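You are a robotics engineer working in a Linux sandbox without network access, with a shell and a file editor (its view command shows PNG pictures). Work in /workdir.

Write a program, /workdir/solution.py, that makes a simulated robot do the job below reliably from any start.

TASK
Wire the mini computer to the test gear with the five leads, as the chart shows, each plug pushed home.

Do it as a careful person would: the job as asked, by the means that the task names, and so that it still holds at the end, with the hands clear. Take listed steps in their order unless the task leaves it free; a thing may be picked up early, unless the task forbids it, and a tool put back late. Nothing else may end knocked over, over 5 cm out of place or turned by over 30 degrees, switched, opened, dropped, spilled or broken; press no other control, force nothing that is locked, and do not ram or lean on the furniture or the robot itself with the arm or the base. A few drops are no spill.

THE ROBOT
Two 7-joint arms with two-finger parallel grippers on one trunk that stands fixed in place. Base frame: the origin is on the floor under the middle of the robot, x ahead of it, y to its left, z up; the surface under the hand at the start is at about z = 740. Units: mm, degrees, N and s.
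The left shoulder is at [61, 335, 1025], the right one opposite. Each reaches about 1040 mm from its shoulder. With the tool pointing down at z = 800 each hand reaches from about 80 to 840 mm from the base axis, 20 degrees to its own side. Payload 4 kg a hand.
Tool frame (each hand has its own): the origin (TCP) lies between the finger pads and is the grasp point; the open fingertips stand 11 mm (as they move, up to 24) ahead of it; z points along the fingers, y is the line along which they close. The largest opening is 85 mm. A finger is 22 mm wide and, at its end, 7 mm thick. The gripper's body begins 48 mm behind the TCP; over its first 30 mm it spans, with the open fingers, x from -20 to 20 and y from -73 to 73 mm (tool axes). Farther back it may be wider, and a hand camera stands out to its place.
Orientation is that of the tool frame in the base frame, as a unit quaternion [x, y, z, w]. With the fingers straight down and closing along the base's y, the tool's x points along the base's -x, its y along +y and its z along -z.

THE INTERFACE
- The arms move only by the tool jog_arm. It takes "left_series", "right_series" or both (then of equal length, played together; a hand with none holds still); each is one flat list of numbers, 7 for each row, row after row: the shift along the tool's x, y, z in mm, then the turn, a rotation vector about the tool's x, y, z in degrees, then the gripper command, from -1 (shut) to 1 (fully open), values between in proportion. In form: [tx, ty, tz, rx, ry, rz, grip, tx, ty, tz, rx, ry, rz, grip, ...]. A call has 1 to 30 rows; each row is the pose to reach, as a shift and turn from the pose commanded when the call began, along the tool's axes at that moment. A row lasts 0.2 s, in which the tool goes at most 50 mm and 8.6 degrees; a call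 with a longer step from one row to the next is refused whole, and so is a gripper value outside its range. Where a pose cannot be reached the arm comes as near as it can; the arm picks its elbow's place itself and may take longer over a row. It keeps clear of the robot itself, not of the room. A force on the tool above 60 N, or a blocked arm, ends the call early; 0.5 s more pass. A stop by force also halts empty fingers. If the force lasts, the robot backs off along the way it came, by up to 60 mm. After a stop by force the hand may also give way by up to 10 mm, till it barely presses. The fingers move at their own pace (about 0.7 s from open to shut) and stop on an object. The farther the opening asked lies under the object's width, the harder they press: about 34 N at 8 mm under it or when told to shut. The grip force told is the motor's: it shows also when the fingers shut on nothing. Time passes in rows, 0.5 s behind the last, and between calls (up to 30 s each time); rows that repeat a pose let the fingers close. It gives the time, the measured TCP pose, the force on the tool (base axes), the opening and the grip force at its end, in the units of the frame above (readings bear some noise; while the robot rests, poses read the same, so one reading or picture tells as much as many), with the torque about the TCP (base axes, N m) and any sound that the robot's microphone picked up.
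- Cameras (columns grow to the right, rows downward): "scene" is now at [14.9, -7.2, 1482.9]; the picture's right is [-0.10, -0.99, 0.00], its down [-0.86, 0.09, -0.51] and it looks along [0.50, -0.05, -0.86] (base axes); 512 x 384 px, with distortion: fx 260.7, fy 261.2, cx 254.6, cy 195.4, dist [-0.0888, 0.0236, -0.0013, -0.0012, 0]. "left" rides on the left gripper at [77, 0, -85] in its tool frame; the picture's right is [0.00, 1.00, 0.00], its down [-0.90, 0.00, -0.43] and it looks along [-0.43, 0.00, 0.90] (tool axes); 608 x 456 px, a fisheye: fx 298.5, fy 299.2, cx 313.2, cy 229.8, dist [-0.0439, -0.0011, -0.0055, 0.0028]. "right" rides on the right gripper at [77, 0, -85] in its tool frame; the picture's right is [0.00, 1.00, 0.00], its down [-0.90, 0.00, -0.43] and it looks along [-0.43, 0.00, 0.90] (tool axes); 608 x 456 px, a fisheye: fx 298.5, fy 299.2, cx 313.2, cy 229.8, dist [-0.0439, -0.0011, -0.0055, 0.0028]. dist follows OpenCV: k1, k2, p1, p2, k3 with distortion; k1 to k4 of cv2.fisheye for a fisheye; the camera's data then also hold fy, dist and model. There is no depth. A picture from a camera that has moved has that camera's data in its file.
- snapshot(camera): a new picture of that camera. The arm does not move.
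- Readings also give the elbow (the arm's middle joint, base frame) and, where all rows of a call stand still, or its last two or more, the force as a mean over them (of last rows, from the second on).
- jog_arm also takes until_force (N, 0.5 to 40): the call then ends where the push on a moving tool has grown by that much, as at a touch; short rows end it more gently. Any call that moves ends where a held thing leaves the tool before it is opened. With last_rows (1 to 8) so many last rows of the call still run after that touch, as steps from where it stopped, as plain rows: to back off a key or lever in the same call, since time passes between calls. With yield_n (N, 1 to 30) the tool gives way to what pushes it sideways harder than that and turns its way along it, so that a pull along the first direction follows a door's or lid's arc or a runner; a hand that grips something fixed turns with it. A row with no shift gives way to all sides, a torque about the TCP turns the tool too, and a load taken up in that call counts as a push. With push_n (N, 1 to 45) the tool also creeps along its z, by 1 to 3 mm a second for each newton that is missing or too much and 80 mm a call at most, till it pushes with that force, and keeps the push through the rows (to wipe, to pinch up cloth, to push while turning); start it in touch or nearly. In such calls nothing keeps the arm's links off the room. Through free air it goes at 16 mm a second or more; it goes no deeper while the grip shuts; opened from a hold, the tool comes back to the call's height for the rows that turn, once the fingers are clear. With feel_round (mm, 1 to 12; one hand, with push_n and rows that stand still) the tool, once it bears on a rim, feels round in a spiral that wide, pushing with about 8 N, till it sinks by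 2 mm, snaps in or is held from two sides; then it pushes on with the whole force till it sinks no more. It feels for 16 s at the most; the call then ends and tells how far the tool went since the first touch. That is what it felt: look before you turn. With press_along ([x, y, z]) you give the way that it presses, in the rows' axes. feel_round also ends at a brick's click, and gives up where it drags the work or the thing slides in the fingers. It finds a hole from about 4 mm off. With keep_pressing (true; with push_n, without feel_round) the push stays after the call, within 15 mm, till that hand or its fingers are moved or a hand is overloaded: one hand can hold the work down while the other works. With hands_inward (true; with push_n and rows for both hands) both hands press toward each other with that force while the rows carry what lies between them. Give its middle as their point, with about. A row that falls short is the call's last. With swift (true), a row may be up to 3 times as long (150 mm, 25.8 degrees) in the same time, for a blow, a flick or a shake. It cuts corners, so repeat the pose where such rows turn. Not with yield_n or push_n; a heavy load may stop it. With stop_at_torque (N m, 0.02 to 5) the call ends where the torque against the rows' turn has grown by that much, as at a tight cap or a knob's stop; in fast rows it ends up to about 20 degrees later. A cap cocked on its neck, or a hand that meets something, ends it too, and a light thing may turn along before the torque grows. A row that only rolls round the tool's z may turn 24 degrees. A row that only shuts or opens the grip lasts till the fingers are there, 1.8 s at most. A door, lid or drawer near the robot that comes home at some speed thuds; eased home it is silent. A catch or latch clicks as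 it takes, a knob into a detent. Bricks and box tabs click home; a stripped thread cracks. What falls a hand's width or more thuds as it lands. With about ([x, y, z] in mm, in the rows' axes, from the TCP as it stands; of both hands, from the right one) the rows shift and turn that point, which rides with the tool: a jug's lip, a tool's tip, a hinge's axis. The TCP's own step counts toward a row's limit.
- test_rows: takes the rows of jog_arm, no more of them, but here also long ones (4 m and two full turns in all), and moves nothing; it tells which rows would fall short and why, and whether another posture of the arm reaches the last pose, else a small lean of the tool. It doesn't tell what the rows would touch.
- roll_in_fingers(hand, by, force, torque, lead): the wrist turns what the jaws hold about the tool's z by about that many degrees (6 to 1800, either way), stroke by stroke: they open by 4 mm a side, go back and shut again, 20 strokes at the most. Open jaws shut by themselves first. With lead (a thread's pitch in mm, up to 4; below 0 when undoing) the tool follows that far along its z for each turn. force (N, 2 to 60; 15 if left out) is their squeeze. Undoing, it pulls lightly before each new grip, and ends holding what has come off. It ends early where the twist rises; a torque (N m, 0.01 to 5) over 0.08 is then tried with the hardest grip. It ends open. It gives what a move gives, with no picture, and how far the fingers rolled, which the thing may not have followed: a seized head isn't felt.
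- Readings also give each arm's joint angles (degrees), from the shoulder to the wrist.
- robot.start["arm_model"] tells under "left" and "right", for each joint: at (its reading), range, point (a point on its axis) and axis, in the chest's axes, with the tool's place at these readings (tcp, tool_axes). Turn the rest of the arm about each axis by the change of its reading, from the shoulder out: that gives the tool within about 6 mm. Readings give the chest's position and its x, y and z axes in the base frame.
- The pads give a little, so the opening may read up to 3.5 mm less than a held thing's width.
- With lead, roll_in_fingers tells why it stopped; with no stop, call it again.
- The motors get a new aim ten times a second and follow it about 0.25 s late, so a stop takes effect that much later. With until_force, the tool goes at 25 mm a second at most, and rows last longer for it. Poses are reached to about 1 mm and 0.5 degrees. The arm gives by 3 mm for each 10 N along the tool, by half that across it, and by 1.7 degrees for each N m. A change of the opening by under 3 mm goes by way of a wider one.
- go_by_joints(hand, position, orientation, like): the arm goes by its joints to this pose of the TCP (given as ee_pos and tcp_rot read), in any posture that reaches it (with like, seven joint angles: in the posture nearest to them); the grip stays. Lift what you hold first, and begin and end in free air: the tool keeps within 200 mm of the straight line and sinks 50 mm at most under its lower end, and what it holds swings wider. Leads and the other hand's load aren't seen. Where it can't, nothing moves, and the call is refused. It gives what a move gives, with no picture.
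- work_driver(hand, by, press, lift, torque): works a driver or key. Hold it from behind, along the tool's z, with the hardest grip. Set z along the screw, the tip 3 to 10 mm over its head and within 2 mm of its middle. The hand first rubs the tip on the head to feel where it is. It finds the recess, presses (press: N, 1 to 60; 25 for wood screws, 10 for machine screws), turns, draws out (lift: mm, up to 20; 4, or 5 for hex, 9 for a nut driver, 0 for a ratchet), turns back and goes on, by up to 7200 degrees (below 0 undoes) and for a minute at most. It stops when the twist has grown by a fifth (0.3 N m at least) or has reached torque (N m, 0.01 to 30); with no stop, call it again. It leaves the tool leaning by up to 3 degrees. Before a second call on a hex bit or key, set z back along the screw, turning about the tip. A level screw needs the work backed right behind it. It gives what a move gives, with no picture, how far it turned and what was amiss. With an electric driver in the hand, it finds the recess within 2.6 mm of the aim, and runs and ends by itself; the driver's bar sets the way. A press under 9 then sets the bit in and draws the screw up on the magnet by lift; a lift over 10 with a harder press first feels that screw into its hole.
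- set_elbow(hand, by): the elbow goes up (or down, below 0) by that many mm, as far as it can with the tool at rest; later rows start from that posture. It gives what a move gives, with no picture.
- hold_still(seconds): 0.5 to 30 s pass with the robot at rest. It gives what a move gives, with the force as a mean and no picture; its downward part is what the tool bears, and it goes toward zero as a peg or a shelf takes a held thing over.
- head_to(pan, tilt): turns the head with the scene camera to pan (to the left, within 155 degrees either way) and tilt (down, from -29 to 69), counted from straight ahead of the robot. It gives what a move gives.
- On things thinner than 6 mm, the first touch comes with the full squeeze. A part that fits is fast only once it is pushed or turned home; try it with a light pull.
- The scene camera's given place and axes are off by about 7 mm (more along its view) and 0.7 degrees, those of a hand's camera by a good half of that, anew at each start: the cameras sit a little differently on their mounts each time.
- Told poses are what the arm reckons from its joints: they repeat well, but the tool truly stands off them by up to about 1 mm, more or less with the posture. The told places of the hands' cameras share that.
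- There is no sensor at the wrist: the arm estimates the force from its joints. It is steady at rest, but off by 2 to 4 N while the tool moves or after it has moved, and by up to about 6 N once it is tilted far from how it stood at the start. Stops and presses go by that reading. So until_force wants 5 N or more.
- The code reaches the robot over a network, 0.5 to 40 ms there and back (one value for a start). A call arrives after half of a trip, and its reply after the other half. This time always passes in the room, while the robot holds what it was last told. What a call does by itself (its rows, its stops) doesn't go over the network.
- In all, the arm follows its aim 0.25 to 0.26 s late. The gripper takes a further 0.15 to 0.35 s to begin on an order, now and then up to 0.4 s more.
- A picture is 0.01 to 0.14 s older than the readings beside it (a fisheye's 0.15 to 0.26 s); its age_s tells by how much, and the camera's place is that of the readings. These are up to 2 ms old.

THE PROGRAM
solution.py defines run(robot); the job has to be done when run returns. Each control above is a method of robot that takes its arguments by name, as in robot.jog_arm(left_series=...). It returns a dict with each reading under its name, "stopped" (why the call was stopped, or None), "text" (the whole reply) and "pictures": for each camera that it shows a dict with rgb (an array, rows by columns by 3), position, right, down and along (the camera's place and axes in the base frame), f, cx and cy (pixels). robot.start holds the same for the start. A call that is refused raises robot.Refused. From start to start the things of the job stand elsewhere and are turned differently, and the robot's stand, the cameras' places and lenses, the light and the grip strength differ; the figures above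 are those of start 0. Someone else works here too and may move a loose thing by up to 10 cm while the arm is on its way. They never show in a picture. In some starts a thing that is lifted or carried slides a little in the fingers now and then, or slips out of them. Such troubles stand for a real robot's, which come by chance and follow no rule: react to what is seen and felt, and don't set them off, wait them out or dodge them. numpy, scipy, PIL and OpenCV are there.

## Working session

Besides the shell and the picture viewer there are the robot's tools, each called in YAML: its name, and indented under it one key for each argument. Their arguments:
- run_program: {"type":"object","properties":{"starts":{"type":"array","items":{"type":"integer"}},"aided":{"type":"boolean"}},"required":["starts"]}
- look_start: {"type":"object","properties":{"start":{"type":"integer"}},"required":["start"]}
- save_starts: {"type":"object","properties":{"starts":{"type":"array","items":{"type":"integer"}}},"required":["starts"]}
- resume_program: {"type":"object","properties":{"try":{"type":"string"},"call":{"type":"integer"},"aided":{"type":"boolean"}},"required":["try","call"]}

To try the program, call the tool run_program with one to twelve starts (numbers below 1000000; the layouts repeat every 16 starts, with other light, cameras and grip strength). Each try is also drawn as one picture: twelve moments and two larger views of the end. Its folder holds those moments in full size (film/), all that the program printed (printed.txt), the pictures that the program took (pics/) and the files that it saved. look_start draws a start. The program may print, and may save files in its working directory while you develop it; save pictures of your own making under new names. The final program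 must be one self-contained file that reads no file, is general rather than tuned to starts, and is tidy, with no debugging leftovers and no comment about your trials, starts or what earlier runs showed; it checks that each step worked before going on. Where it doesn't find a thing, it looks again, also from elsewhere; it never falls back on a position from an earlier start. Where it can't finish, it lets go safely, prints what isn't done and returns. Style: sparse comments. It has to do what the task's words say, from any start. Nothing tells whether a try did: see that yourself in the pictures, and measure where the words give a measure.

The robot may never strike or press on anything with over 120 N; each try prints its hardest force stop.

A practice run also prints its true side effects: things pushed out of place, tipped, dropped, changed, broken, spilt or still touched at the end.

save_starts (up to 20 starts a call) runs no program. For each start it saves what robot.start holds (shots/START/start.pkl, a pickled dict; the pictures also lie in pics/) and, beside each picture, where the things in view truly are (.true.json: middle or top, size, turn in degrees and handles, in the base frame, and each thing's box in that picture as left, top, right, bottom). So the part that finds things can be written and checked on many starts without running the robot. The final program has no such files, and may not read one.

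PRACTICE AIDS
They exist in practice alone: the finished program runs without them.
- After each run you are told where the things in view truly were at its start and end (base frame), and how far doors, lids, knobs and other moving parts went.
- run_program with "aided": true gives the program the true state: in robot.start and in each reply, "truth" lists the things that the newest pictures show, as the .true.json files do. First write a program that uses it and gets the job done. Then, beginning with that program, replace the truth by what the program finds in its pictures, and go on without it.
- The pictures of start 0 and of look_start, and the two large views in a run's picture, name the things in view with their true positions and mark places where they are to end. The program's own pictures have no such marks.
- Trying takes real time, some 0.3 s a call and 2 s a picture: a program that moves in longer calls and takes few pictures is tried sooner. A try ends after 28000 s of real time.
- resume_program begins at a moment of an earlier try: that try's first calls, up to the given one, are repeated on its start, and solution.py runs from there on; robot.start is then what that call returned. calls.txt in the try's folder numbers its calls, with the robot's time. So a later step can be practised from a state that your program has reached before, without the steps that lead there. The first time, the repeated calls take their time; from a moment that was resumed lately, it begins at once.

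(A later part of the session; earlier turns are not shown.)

View /workdir/view/b.png

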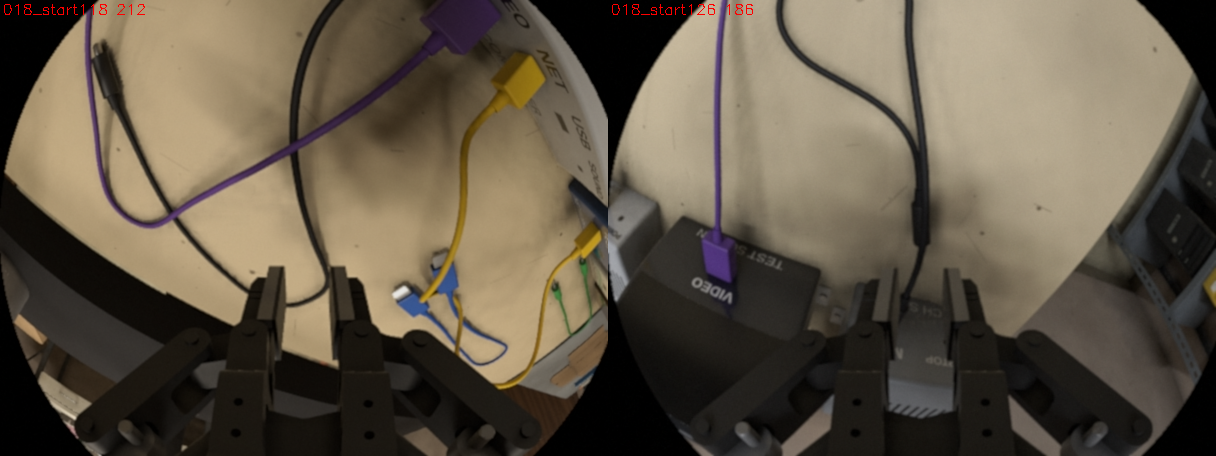

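```bash
cd /workdir && wc -l dev/p*.py && cat build.sh final.sh && cat dev/p7_job.py
```

```text
  114 dev/p1_core.py
  114 dev/p2_arm.py
   62 dev/p3_calib.py
  233 dev/p4_plug.py
  129 dev/p5_row.py
  419 dev/p6_plan.py
  494 dev/p7_job.py
    7 dev/pv.py
 1572 total
#!/bin/bash
cd /workdir; cat dev/p[0-9]_*.py dev/dbg.py $1 dev/rec.py > solution.py; python3 -c "import ast;ast.parse(open('solution.py').read())"
#!/bin/bash
# final build: no logging
cd /workdir; python3 - <<'PY'
import glob,re,ast
s=''.join(open(f).read() for f in sorted(glob.glob('dev/p[0-9]_*.py')))
def sub(a,b):
    global s
    assert s.count(a)==1,(a,s.count(a));s=s.replace(a,b)
sub("""Refused as refusal:
                log('refused', self.side, tilt, self.q, refusal)
""","""Refused:
                continue
""")
sub("ok = arm.move(","arm.move(")
sub("def main(robot):","def run(robot):")
s=re.sub(r'(?m)^ *log\(.*\n','',s)
assert not re.search(r'(?<![\w.])(log|truth|notes)\(',s.replace('# hue: log(red / green) and log(blue','')),'leftover'
t=ast.parse(s)
# unused names
names={n.id for n in ast.walk(t) if isinstance(n,ast.Name) and isinstance(n.ctx,ast.Load)}|{n.attr for n in ast.walk(t) if isinstance(n,ast.Attribute) and isinstance(n.ctx,ast.Load)}
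for n in ast.walk(t):
    if isinstance(n,(ast.FunctionDef,ast.ClassDef)) and n.name not in names and n.name not in('run','__init__'):print('unused def',n.name)
    if isinstance(n,ast.Attribute) and isinstance(n.ctx,ast.Store) and n.attr not in names:print('unused attr',n.attr)
    if isinstance(n,ast.alias) and (n.asname or n.name) not in names:print('unused import',n.name)
    if isinstance(n,ast.FunctionDef):
        ld={m.id for m in ast.walk(n) if isinstance(m,ast.Name) and isinstance(m.ctx,ast.Load)}
        for v in {m.id for m in ast.walk(n) if isinstance(m,ast.Name) and isinstance(m.ctx,ast.Store)}|{a.arg for a in n.args.args}:
            if v not in ld and v not in('_','self'):print('unused var',n.name,v)
for n in t.body:
    if isinstance(n,ast.Assign):
        for m in ast.walk(n.targets[0]):
            if isinstance(m,ast.Name) and m.id not in names:print('unused const',m.id)
open('solution.py','w').write(s);print(len(s.split('\n')),'lines; longest',max(map(len,s.split('\n'))))
PY


class Job:
    """Each round surveys the table, then puts in one plug or moves a lead to free one."""

    ROUNDS = 60

    def __init__(self, robot):
        self.robot = robot
        self.arms = self.left, self.right = Arm(robot, 'left'), Arm(robot, 'right')
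        self.row, self.mishaps, self.missed_pinches, self.stuck = None, [], [], 0
        self.pulls, self.swings = dict.fromkeys(KINDS, 0), dict.fromkeys(KINDS, 0)
        self.random = np.random.default_rng(0)

    def look(self, arm):
        camera = arm.look()
        camera.table = self.row.table
        points = self.row.top_grid(7.0)
        camera.maps = colour_maps(camera, points[8:-4, 4:-4])
        return camera

    def go(self, arm, pose, opening=None, settle=0):
        """Take an empty hand to a pose, over the top of the gear if need be."""
        self.make_room(arm, arm.p, pose[0])
        here, wide = (arm.p, arm.R), max(arm.opening, opening or 0)
        if clearance(self.row, between([here, pose], arm.turning, 20, 10), wide) > 15 and min(arm.p[2], pose[0][2]) > 815:
            return arm.move(pose, opening=opening, settle=settle)
        top = max(940, arm.p[2])
        return arm.move(raised(here, top)) and arm.move(raised(pose, max(940, pose[0][2])), pose, opening=opening, settle=settle)

    def make_room(self, arm, *points):
        """Send the other arm aside from where this one will work."""
        other = self.left if arm is self.right else self.right
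        need = max(other.sign * p[1] for p in points) + 310
        if other.sign * other.p[1] < need - 10:
            top = max(other.p[2], 960)
            other.move(raised((other.p, other.R), top), (np.array([390, other.sign * need, top]), tool(0)))

    def set_posture(self, arm, turning):
        if arm.in_posture(turning):
            return True
        arm.move(raised((arm.p, arm.R), max(arm.p[2], 960)), (np.r_[380, arm.p[1], 1060], tool(0)))
        return arm.take_posture(turning)

    def start(self):
        """Bring the arms aside, find the row of gear, and calibrate the hand cameras."""
        for arm in self.arms:
            arm.turning = arm.sign if arm.q[5] > 0 else -arm.sign
            arm.move((np.r_[400, arm.p[1], 1110], arm.R), (np.r_[400, 430 * arm.sign, 1100], tool(0)), opening=85)
        for arm in self.arms:
            arm.take_posture(1)
            log('posture', arm.side, arm.q, arm.turning)
        for head in (None, (0, 55), (10, 48), (-15, 60)):
            if head:
                self.robot.head_to(pan=head[0], tilt=head[1])
            self.row = guess_row(Camera(self.robot.snapshot(camera='scene')['pictures']['scene']))
            if self.row and self.calibrate() and self.find_row():
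                return True
        return False

    def calibrate(self):
        for arm in self.arms:
            cameras = []
            for x, y, z, yaw in ((-150, 170, 880, 70), (-160, 270, 860, 100), (-170, 220, 840, 60), (-140, 120, 900, 90)):
                if arm.mount is MOUNT and self.go(arm, (self.row.at([x, y * arm.sign, z - TABLE]), tool(yaw * arm.turning)), 85, settle=1):
                    cameras.append(arm.look())
                    arm.mount = (len(cameras) > 1 and fit_mount(cameras)) or MOUNT
            log('mount', arm.side, arm.mount[0], len(cameras))
        return all(arm.mount is not MOUNT for arm in self.arms)

    def view_face(self, y, attempt=0):
        """A picture of the faces of the gear, at a place along the row."""
        x, side, z, tilt = ((-72, 0, 120, 22), (-80, 25, 100, 25), (-60, -25, 125, 14), (-95, 0, 95, 30))[attempt % 4]
        pose = self.row.at([x, y + side, z]), tool(self.row.yaw, tilt)
        arms = [arm for arm in self.arms if arm.reaches([pose])] or self.arms
        arm = min(arms, key=lambda arm: np.linalg.norm(arm.shoulder - pose[0]))
        self.go(arm, pose, 85, settle=1)
        return self.look(arm)

    def find_row(self):
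        return any(self.row.find_computer(self.view_face(0, attempt)) for attempt in range(4))

    def find_sockets(self):
        """Find the sockets that aren't known yet, and look again at one that was missed twice."""
        for socket in sorted(self.row.sockets, key=lambda s: (s.places[0] < 0, abs(s.places[0]))):
            for attempt, least in enumerate((0.5, 0.45, 0.38, 0.33)):
                if socket.p is None or socket.misses > 1:
                    self.row.find_socket(socket, self.view_face(np.mean(socket.places), attempt + socket.misses), least)
                    socket.misses = 0

    def survey(self):
        """Look over the table, from other places each time that nothing could be done."""
        x, aside, z = ((-105, 0, 220), (-160, 45, 195), (-65, -45, 235))[self.stuck % 3]
        cameras = []
        for arm in sorted(self.arms, key=lambda arm: arm.sign * self.row.local(arm.p)[1]):
            for y in (110, 330):
                self.go(arm, (self.row.at([x, y * arm.sign + aside, z]), tool(self.row.yaw)), 85, settle=1)
                cameras.append(self.look(arm))
        view = Survey(self.row, cameras)
        log('sockets', [None if s.p is None else s.p[:2].round(1).tolist() for s in self.row.sockets])
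        log('survey t', self.left.reply['time_s'], ' '.join('%s(%.0f %.0f %.0f %.2f %s)' % (p.kind.name, *p.p[:2], p.yaw, p.score, p.room.entries[:1]) for p in view.plugs()))
        log(' seated', ' '.join('%s(%.1f %.1f %.2f)' % (s.kind.name, *(p.p - seated_plug(self.row, s).p)[:2], p.score) for s, p in view.seated.items()))
        return view

    def open_sockets(self, kind):
        return [s for s in self.row.sockets if s.kind is kind and not s.plugged and s.p is not None]

    def arms_near(self, point):
        return sorted(self.arms, key=lambda arm: np.linalg.norm(arm.shoulder - point))

    def way_for(self, plug, socket, entries, arms=None):
        entries = entries or [(3.0, 0)] * (self.stuck > 1)
        ways = (Way(self.row, arm, plug, socket, lean, gap, entry) for arm in arms or self.arms_near((plug.p + socket.p) / 2)
                for lean in Way.LEANS for gap, entry in entries)
        return next((way for way in ways if way.possible()), None)

    def troubles(self, plug):
        return sum(kind is plug.kind and np.linalg.norm(p - plug.p) < 12 for kind, p in self.mishaps)

    def takeable(self, plug):
        return any(self.way_for(plug, socket, [(4.5, 0)]) for socket in self.open_sockets(plug.kind))

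    def safe_first(self, plug, twin):
        """Whether the twin can still be taken once this plug is in; it about keeps its distance from the gear."""
        x, twin_x = self.row.local(plug.p)[0], self.row.local(twin.p)[0]
        return twin_x < -100 or (twin_x < min(-58, x + 10) and self.takeable(twin))

    def ready_way(self, view, kind, choosy):
        """The best way to put in one of a lead's plugs as they lie; None if none is free enough."""
        options, sockets, plugs = [], self.open_sockets(kind), view.loose[kind]
        if choosy and len(plugs) != sum(s.kind is kind and not s.plugged for s in self.row.sockets):
            return None
        straight = paired(self.row, plugs, sockets)
        for plug, socket in product(plugs, sockets):
            crossed = view.crossings(plug, socket)
            cost = 30 * self.troubles(plug) - 20 * plug.score + 45 * len(crossed)
            if len(plugs) == len(sockets) == 2:
                twin = plugs[plugs[0] is plug]
                crossed_next = view.crossings(twin, sockets[sockets[0] is socket])
                # Carrying both ends over the same loop winds the lead round it, and the network lead is too stiff to twist.
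                twisted = (plug, socket) not in straight
                if choosy and (crossed & crossed_next or (twisted and kind is NET) or not self.safe_first(plug, twin)):
                    continue
                cost += 20 * len(crossed_next) + 35 * twisted + 25 * (self.row.local(twin.p)[0] > self.row.local(plug.p)[0])
            way = self.way_for(plug, socket, plug.room.entries) if self.troubles(plug) < 2 else None
            if way:
                options.append((cost + 0.5 * abs(way.entry), way))
        log(' ways', [(round(c), w.socket.name, w.plug.p[:2].round().tolist()) for c, w in options])
        return min(options, key=lambda o: o[0])[1] if options else None

    def lead_order(self, view):
        """A half-done lead first, then the order in which finished leads lie least in the way of the others."""
        kinds = [kind for kind in KINDS if self.open_sockets(kind)]
        harm = {}
        for first, later in permutations(kinds, 2):
            harm[first, later] = sum(hindrance(self.row, first, *pair) for pair in paired(self.row, view.loose[later], self.open_sockets(later)))
            harm[first, later] += 2.5 * np.clip(sum(on_top(view, a, b) for a, b in product(view.loose[later], view.loose[first])), 0, 1)
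        order = min(permutations(kinds), key=lambda order: sum(harm[pair] for pair in combinations(order, 2)))
        log(' order', [k.name for k in order], sum(harm[pair] for pair in combinations(order, 2)))

        def rank(kind):
            begun = any(s.plugged for s in self.row.sockets if s.kind is kind)
            return (sum(k is kind for k, _ in self.mishaps) + self.pulls[kind]) // 8, not begun
        return sorted(order, key=rank)

    def look_closely(self, way, view):
        """The plug as pictures from over it and from beside it show it; None if it is no longer there."""
        arm, plug, cameras = way.arm, way.plug, []
        p, R = raised(way.grasp, TABLE + 80)
        sides = sorted(((p + side * R[:, 1] * [1, 1, 0], R) for side in (-75, 75)), key=lambda pose: self.row.local(pose[0])[0])
        sides = [pose for pose in sides if arm.reaches([pose]) and clearance(self.row, [pose], way.opening) > 10]
        for pose in sides[:1] + [(p, R)]:
            if not self.go(arm, pose, way.opening, settle=2):
                return None
            cameras.insert(0, self.look(arm))
        near = self.row.at(grid(self.row.local(plug.p) * [1, 1, 0] + [45, 45, 0], [-1, 0, 0], [0, -1, 0], 90, 90, Survey.STEP))
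        found = [p for camera in cameras for p in find_plugs(plug.kind, [camera], near) if np.linalg.norm(p.p - plug.p) < 22]
        if not found:
            log(' gone', truth(arm, plug.kind))
            return None
        plug = with_slope(found[0], cameras) if sides else found[0]
        plug.room = Room(self.row, (cameras + view.nearest(plug))[:2], plug)
        log(' close', plug.p, plug.yaw, plug.pitch, plug.score, plug.room.entries[:2], plug.room.nose_covered, truth(arm, plug.kind, plug.p))
        return plug

    def pick(self, way, view):
        """Take the plug from the table. Gives the way as it turned out, or None."""
        arm, kind = way.arm, way.plug.kind
        if not self.set_posture(arm, way.turning):
            return None
        self.make_room(arm, way.grasp[0], way.socket.p)
        for _ in range(2):
            before, plug = way.plug, self.look_closely(way, view)
            way = plug and self.way_for(plug, way.socket, plug.room.entries, [arm])
            if way is None or abs(wrap(plug.yaw - before.yaw)) > 60:
                return None
            if distance(plug.p, before.p) < 8 and abs(wrap(plug.yaw - before.yaw)) < 15:
                break
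        if not self.lower(arm, way.landing, way.opening):
            return None
        if way.entry or kind.round:
            arm.move(way.grasp, step=5, settle=1)
        way.hold(plug, arm.p, arm.R)
        for _ in range(2):
            arm.set_opening(0)
            arm.stay()
            log(' shut', way.lean, way.entry, arm.width - kind.width, way.held_p)
            if abs(arm.width - kind.width) > 1.2:
                break
            slid, burdened = self.in_hand(way)
            if burdened:
                break
            if -4 < slid < 7:
                return way
            way.grasp = way.along(slid)
            if clearance(self.row, [way.grasp], way.opening) < 2:
                break
            arm.set_opening(way.opening)
            arm.move(way.grasp, step=4, settle=1)
        self.let_go(arm, way.opening)
        return None

    def lower(self, arm, pose, opening):
        """Bring open fingers down to the table. False if they land on something."""
        above = pose[0] - 16 * pose[1][:, 2], pose[1]
        arm.move(raised(above, max(arm.p[2], above[0][2])), opening=opening)
        guard = {'until_force': 15} if clearance(self.row, [pose, above], opening) < 14 else {}
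        clear = arm.move(above, settle=1, **guard)
        rest = arm.force
        if clear:
            arm.move(pose, step=6, settle=2)
            if np.abs(arm.p - pose[0]).max() > 0.8 and arm.force[2] - rest[2] < 3:
                arm.move(pose, settle=2)
        if arm.p[2] - pose[0][2] > 2.0:
            log(' landed on something', clear, arm.p - pose[0], arm.force - rest)
            arm.shift(50 * UP)
            return False
        return True

    def let_go(self, arm, opening):
        arm.set_opening(opening)
        arm.stay()
        arm.shift(50 * UP)

    def in_hand(self, way):
        """How far the held plug sits ahead of its place in the fingers, and whether another cable lies on it."""
        camera = self.look(way.arm)
        expected = way.held(*camera.hand)
        fits = [expected.moved([x, 0, 0, 0, 0, 0]).fit([camera], (3, 0.5, 0.3, 1, 1, 1), (3.0, 1.5)) for x in (0, -6, 6, -12, 12)]
        seen = max(fits, key=lambda plug: plug.score + 0.08 * (plug is fits[0]))
        log(' held', (seen.p - expected.p) @ expected.R, seen.score, burden(camera, seen, KINDS[1:]), 'w', way.arm.width, truth(way.arm, way.plug.kind, expected.p, expected))
        return (seen.p - expected.p) @ expected.R[:, 0] * (seen.score > 0.35), burden(camera, seen, KINDS[1:]) > 0.3

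    def push(self, way, force, pitch=0, **options):
        """Push the held plug toward its socket, turning its nose up by pitch. True if it is heard to snap in."""
        arm = way.arm
        pivot = arm.R.T @ (way.socket.p - arm.p) if pitch else way.held_p + way.held_R @ way.plug.kind.tip
        steps = [(np.zeros(3), -pitch * min(k / 2, 1) * arm.R.T @ self.row.R[:, 1]) for k in range(1, 5 if pitch else 4)]
        arm.jog(steps, push_n=force, press_along=(arm.R.T @ self.row.R[:, 0]).tolist(), about=pivot.tolist(), **options)
        log(' push', force, pitch, arm.p - way.facing(0)[0], arm.force, notes(arm))
        return arm.heard('snap', 'click')

    def ease_in(self, way):
        """Rock a plug that sticks askew in its socket till it slides home."""
        arm = way.arm
        for pitch in (0, 6, 6, -9, -9, -5):
            swing = turn(-pitch * self.row.R[:, 1])
            after = way.socket.p + swing @ (arm.p - way.socket.p) + 4 * self.row.R[:, 0], swing @ arm.R
            if not arm.holds(way.plug.kind) or (pitch and clearance(self.row, [after], arm.width) < 1.5):
                return False
            if self.push(way, 16 if pitch else 22, pitch):
                return True
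        return False

    def press_in(self, way):
        """Feel for the socket and push the plug home."""
        arm, kind = way.arm, way.plug.kind
        for rise in (0, 3.5, -3.5):
            pose = way.facing(4, rise)
            arm.move(pose, step=10, settle=2)
            if np.abs(arm.p - pose[0]).max() > 0.7:
                arm.move(pose, settle=2)
            if self.push(way, 14, feel_round=4):
                return True
            if (arm.p - way.facing(0)[0]) @ self.row.R[:, 0] > 0.45 * kind.nose and self.ease_in(way):
                return True
            arm.move(way.facing(10), step=5)
            if not arm.holds(kind):
                break
        return False

    def plug_in(self, way, view):
        """Take a plug to its socket and push it home, or else lay it down again."""
        kind, lay = way.plug.kind, way.plug.p
        log('PLUG', way.socket.name, way.arm.side, way.plug.p.round(), round(way.plug.yaw))
        guard = self.guard(view, way.plug.strand, 8 + 4 * self.troubles(way.plug))
        way = self.pick(way, view)
        if way is None:
            self.mishaps.append((kind, lay))
            return
        arm, start = way.arm, way.grasp
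        if way.plug.room.nose_covered and clearance(self.row, [way.along(-28)], kind.width) > 3 and way.carry(way.along(-28)):
            start = way.along(-28)
            arm.move(start, step=10)
        path = way.carry(start) or way.carry(way.grasp) or []
        carried = path and arm.move(*path, way.facing(18), step=24, angle=6, settle=1, **guard)
        log(' carried', carried, guard, arm.force, notes(arm))
        if carried and arm.holds(kind):
            slid, _ = self.in_hand(way)
            if abs(slid) > 4:
                way.held_p = way.held_p + slid * way.held_R[:, 0]
            if way.fits_socket() and self.press_in(way):
                way.socket.plugged = True
                self.let_go(arm, kind.width + 8)
                return
            way.socket.misses += 1
        log(' FAILED')
        self.mishaps.append((kind, lay))
        if path and arm.holds(kind):
            steps = between([start, *path], arm.turning, 24, 6)
            reached = np.argmin([np.linalg.norm(p - arm.p) + np.linalg.norm(turn_between(R, arm.R)) for p, R in steps])
            arm.move(*steps[:reached][::-1], raised(start, start[0][2] + 20))
            arm.move(raised(start, start[0][2] + 2), step=5, until_force=8)
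        self.let_go(arm, way.opening)

    def guard(self, view, points, force):
        """Options that end a move at a slight tug, where these points are close to a finished lead."""
        close = any(view.done(kind) and view.touches(kind, points, 15) for kind in KINDS)
        return {'until_force': min(force, 20)} if close else {}

    def check_by_touch(self, socket):
        """Grip the plug that should be in a socket and push it home again. True if it had come loose."""
        kind = socket.kind
        plug = lying(kind, socket.p, self.row.yaw)
        ways = (Way(self.row, arm, plug, socket, lean, 4.5) for arm in self.arms_near(socket.p) for lean in Way.LEANS)
        way = next((way for way in ways if way.fits_socket()), None)
        if way is None:
            return False
        arm, pose = way.arm, way.facing(3 - kind.nose)
        if not (self.go(arm, raised(pose, pose[0][2] + 50), way.opening) and self.lower(arm, pose, way.opening)):
            return False
        arm.set_opening(0)
        arm.stay()
        socket.plugged = arm.holds(kind)
        log('TOUCH', socket.name, arm.width, socket.plugged)
        loose = not socket.plugged or self.push(way, 18)
        self.let_go(arm, way.opening)
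        return loose

    def recheck(self, view):
        """Feel for plugs that don't show in their sockets, and for any that was heard to pop out. True if any was felt for."""
        pops, felt = self.left.pops + self.right.pops, False
        self.left.pops = self.right.pops = 0
        for socket, plug in sorted(view.seated.items(), key=lambda item: item[1].score):
            doubtful = plug.score < 0.35 or (plug.p - seated_plug(self.row, socket).p) @ self.row.R[:, 0] < -5
            if pops > 0 or (doubtful and socket.checks < 2 and self.stuck % 3 == 0):
                pops -= self.check_by_touch(socket)
                socket.checks += 1
                felt = True
        return felt

    def press_all_home(self):
        """A tug on its cable can draw a plug partly out without a sound, so each one gets a last push."""
        for socket in sorted((s for s in self.row.sockets if s.plugged), key=lambda s: s.p[1]):
            self.check_by_touch(socket)

    def first_workable(self, view, kind, options):
        """The best of these pulls that an arm can do, as the arguments of pull; None if there is none."""
        plugs = view.loose[kind]
        noise = self.random.normal(0, 0.5 + 2 * self.pulls[kind], len(options))
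        for k in np.argsort([-pull.worth for pull in options] - noise):
            pull = options[k]
            spot, after = pull.places[0][0], sorted(pull.plugs, key=lambda plug: -self.row.local(plug.p)[0])
            if len(after) == 1 and len(plugs) == 2 and not self.safe_first(after[0], max(plugs, key=lambda plug: distance(plug.strand, spot))):
                continue
            if pull.worth < -60 or (after and (self.row.local(after[0].p)[0] > -48 or not self.takeable(after[0]))):
                continue
            if any(missed is kind and distance(p, spot) < 15 for missed, p in self.missed_pinches):
                continue
            for arm in self.arms_near(spot):
                plan = pull.poses(self.row, arm)
                if plan:
                    log('PULL', kind.name, arm.side, 'SWING' * view.done(kind), pull.worth, pull.lift, spot[:2].round(), pull.places[-1][0][:2].round(), [(p.p[:2].round(), round(p.yaw)) for p in after])
                    anchored = any(s.plugged for s in self.row.sockets if s.kind is kind)
                    guard = {'until_force': 8} if anchored else self.guard(view, np.array([p for p, _ in pull.places]), 8)
                    return (arm, kind, spot, *plan, guard)
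        return None

    def freeing_pull(self, view, kind):
        """A pull that brings a plug of this lead into the open."""
        plugs, options = view.loose[kind], drags(view, kind)
        for plug in plugs:
            options += pulls(view, plug, next((twin for twin in plugs if twin is not plug), None))
        return self.first_workable(view, kind, options)

    def uncovering_pull(self, view, kind):
        """A pull that takes a finished lead off a plug of this one."""
        for cover in KINDS:
            if view.done(cover) and self.swings[cover] < 2 and any(
                    view.encloses(cover, plug.p) or view.touches(cover, course(plug)[:12], 8) for plug in view.loose[kind]):
                plan = self.first_workable(view, cover, swings(view, cover, kind))
                if plan:
                    self.swings[cover] += 1
                    return plan
        return None

    def over_cable(self, arm, kind, spot, grasp):
        """The pinch, moved sideways onto the cable; one that rides on another lies elsewhere than it seemed. None if it isn't there."""
        axes = frame(angles(grasp[1])[0])
        for _ in range(3):
            if not self.go(arm, raised(grasp, grasp[0][2] + 58), 14, settle=2):
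                break
            aside = cable_offset(self.look(arm), kind, spot, axes)
            log(' cable', aside)
            if aside is None:
                break
            spot, grasp = spot + aside * axes[:, 1], (grasp[0] + aside * axes[:, 1], grasp[1])
            if clearance(self.row, [grasp], 14) < 1.5:
                break
            if abs(aside) < 5:
                return grasp
        return None

    def pull(self, arm, kind, spot, turning, poses, guard):
        self.pulls[kind] += 1
        self.missed_pinches.append((kind, spot))
        self.make_room(arm, spot, poses[-1][0])
        grasp = self.set_posture(arm, turning) and self.over_cable(arm, kind, spot, poses[0])
        if grasp and self.lower(arm, grasp, 14):
            arm.shift(-full_depth(arm.R) * UP, opening=0, settle=1)
            arm.stay()
            log(' pinched', arm.width, arm.force)
            if 0.8 < arm.width < 7.5:
                self.missed_pinches.pop()
                ok = arm.move(*poses[1:], step=14, angle=5, **guard)
                log(' drawn', ok, guard, arm.width, arm.force, notes(arm))
            self.let_go(arm, 18)

    def next_step(self, view):
        """Put in one plug, or move a lead so that one can be taken. False if neither can be done."""
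        for kind in self.lead_order(view):
            way = self.ready_way(view, kind, choosy=self.pulls[kind] < 5)
            plain = way and len(view.loose[kind]) == 1 and not view.crossings(way.plug, way.socket)
            plan = (None if plain else self.uncovering_pull(view, kind)) or (None if way else self.freeing_pull(view, kind))
            if plan:
                self.pull(*plan)
                return True
            way = way or self.ready_way(view, kind, choosy=False)
            if way:
                self.plug_in(way, view)
                return True
        return False

    def work(self):
        pressed = False
        for _ in range(self.ROUNDS):
            self.find_sockets()
            view = self.survey()
            if self.recheck(view):
                continue
            done = sum(s.plugged for s in self.row.sockets)
            finished = done == len(self.row.sockets) or self.stuck > 5
            if finished and pressed:
                return
            pressed = finished
            if finished:
                self.press_all_home()
            elif not self.next_step(view):
                log('STUCK')
                self.stuck += 1
                self.mishaps, self.missed_pinches, self.swings = [], [], dict.fromkeys(KINDS, 0)
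            elif sum(s.plugged for s in self.row.sockets) > done:
                self.stuck = 0

    def leave(self):
        """Let go of anything that is held, close over the table, and raise both hands."""
        for arm in self.arms:
            if arm.opening == 0 and arm.width > 0.8:
                arm.shift((TABLE + 28 - arm.p[2]) * UP, until_force=8)
                arm.set_opening(arm.width + 10)
            if arm.p[2] < 940:
                arm.move(raised((arm.p, arm.R), 960))


def main(robot):
    job = Job(robot)
    try:
        if job.start():
            job.work()
    except robot.Refused as refusal:
        print('Stopped, as a move was refused:', refusal)
    job.leave()
    missing = [s.name for s in (job.row.sockets if job.row else chart()) if not s.plugged]
    print('Not done, no plug in: ' + ', '.join(missing) if missing else 'All ten plugs are home.')
```

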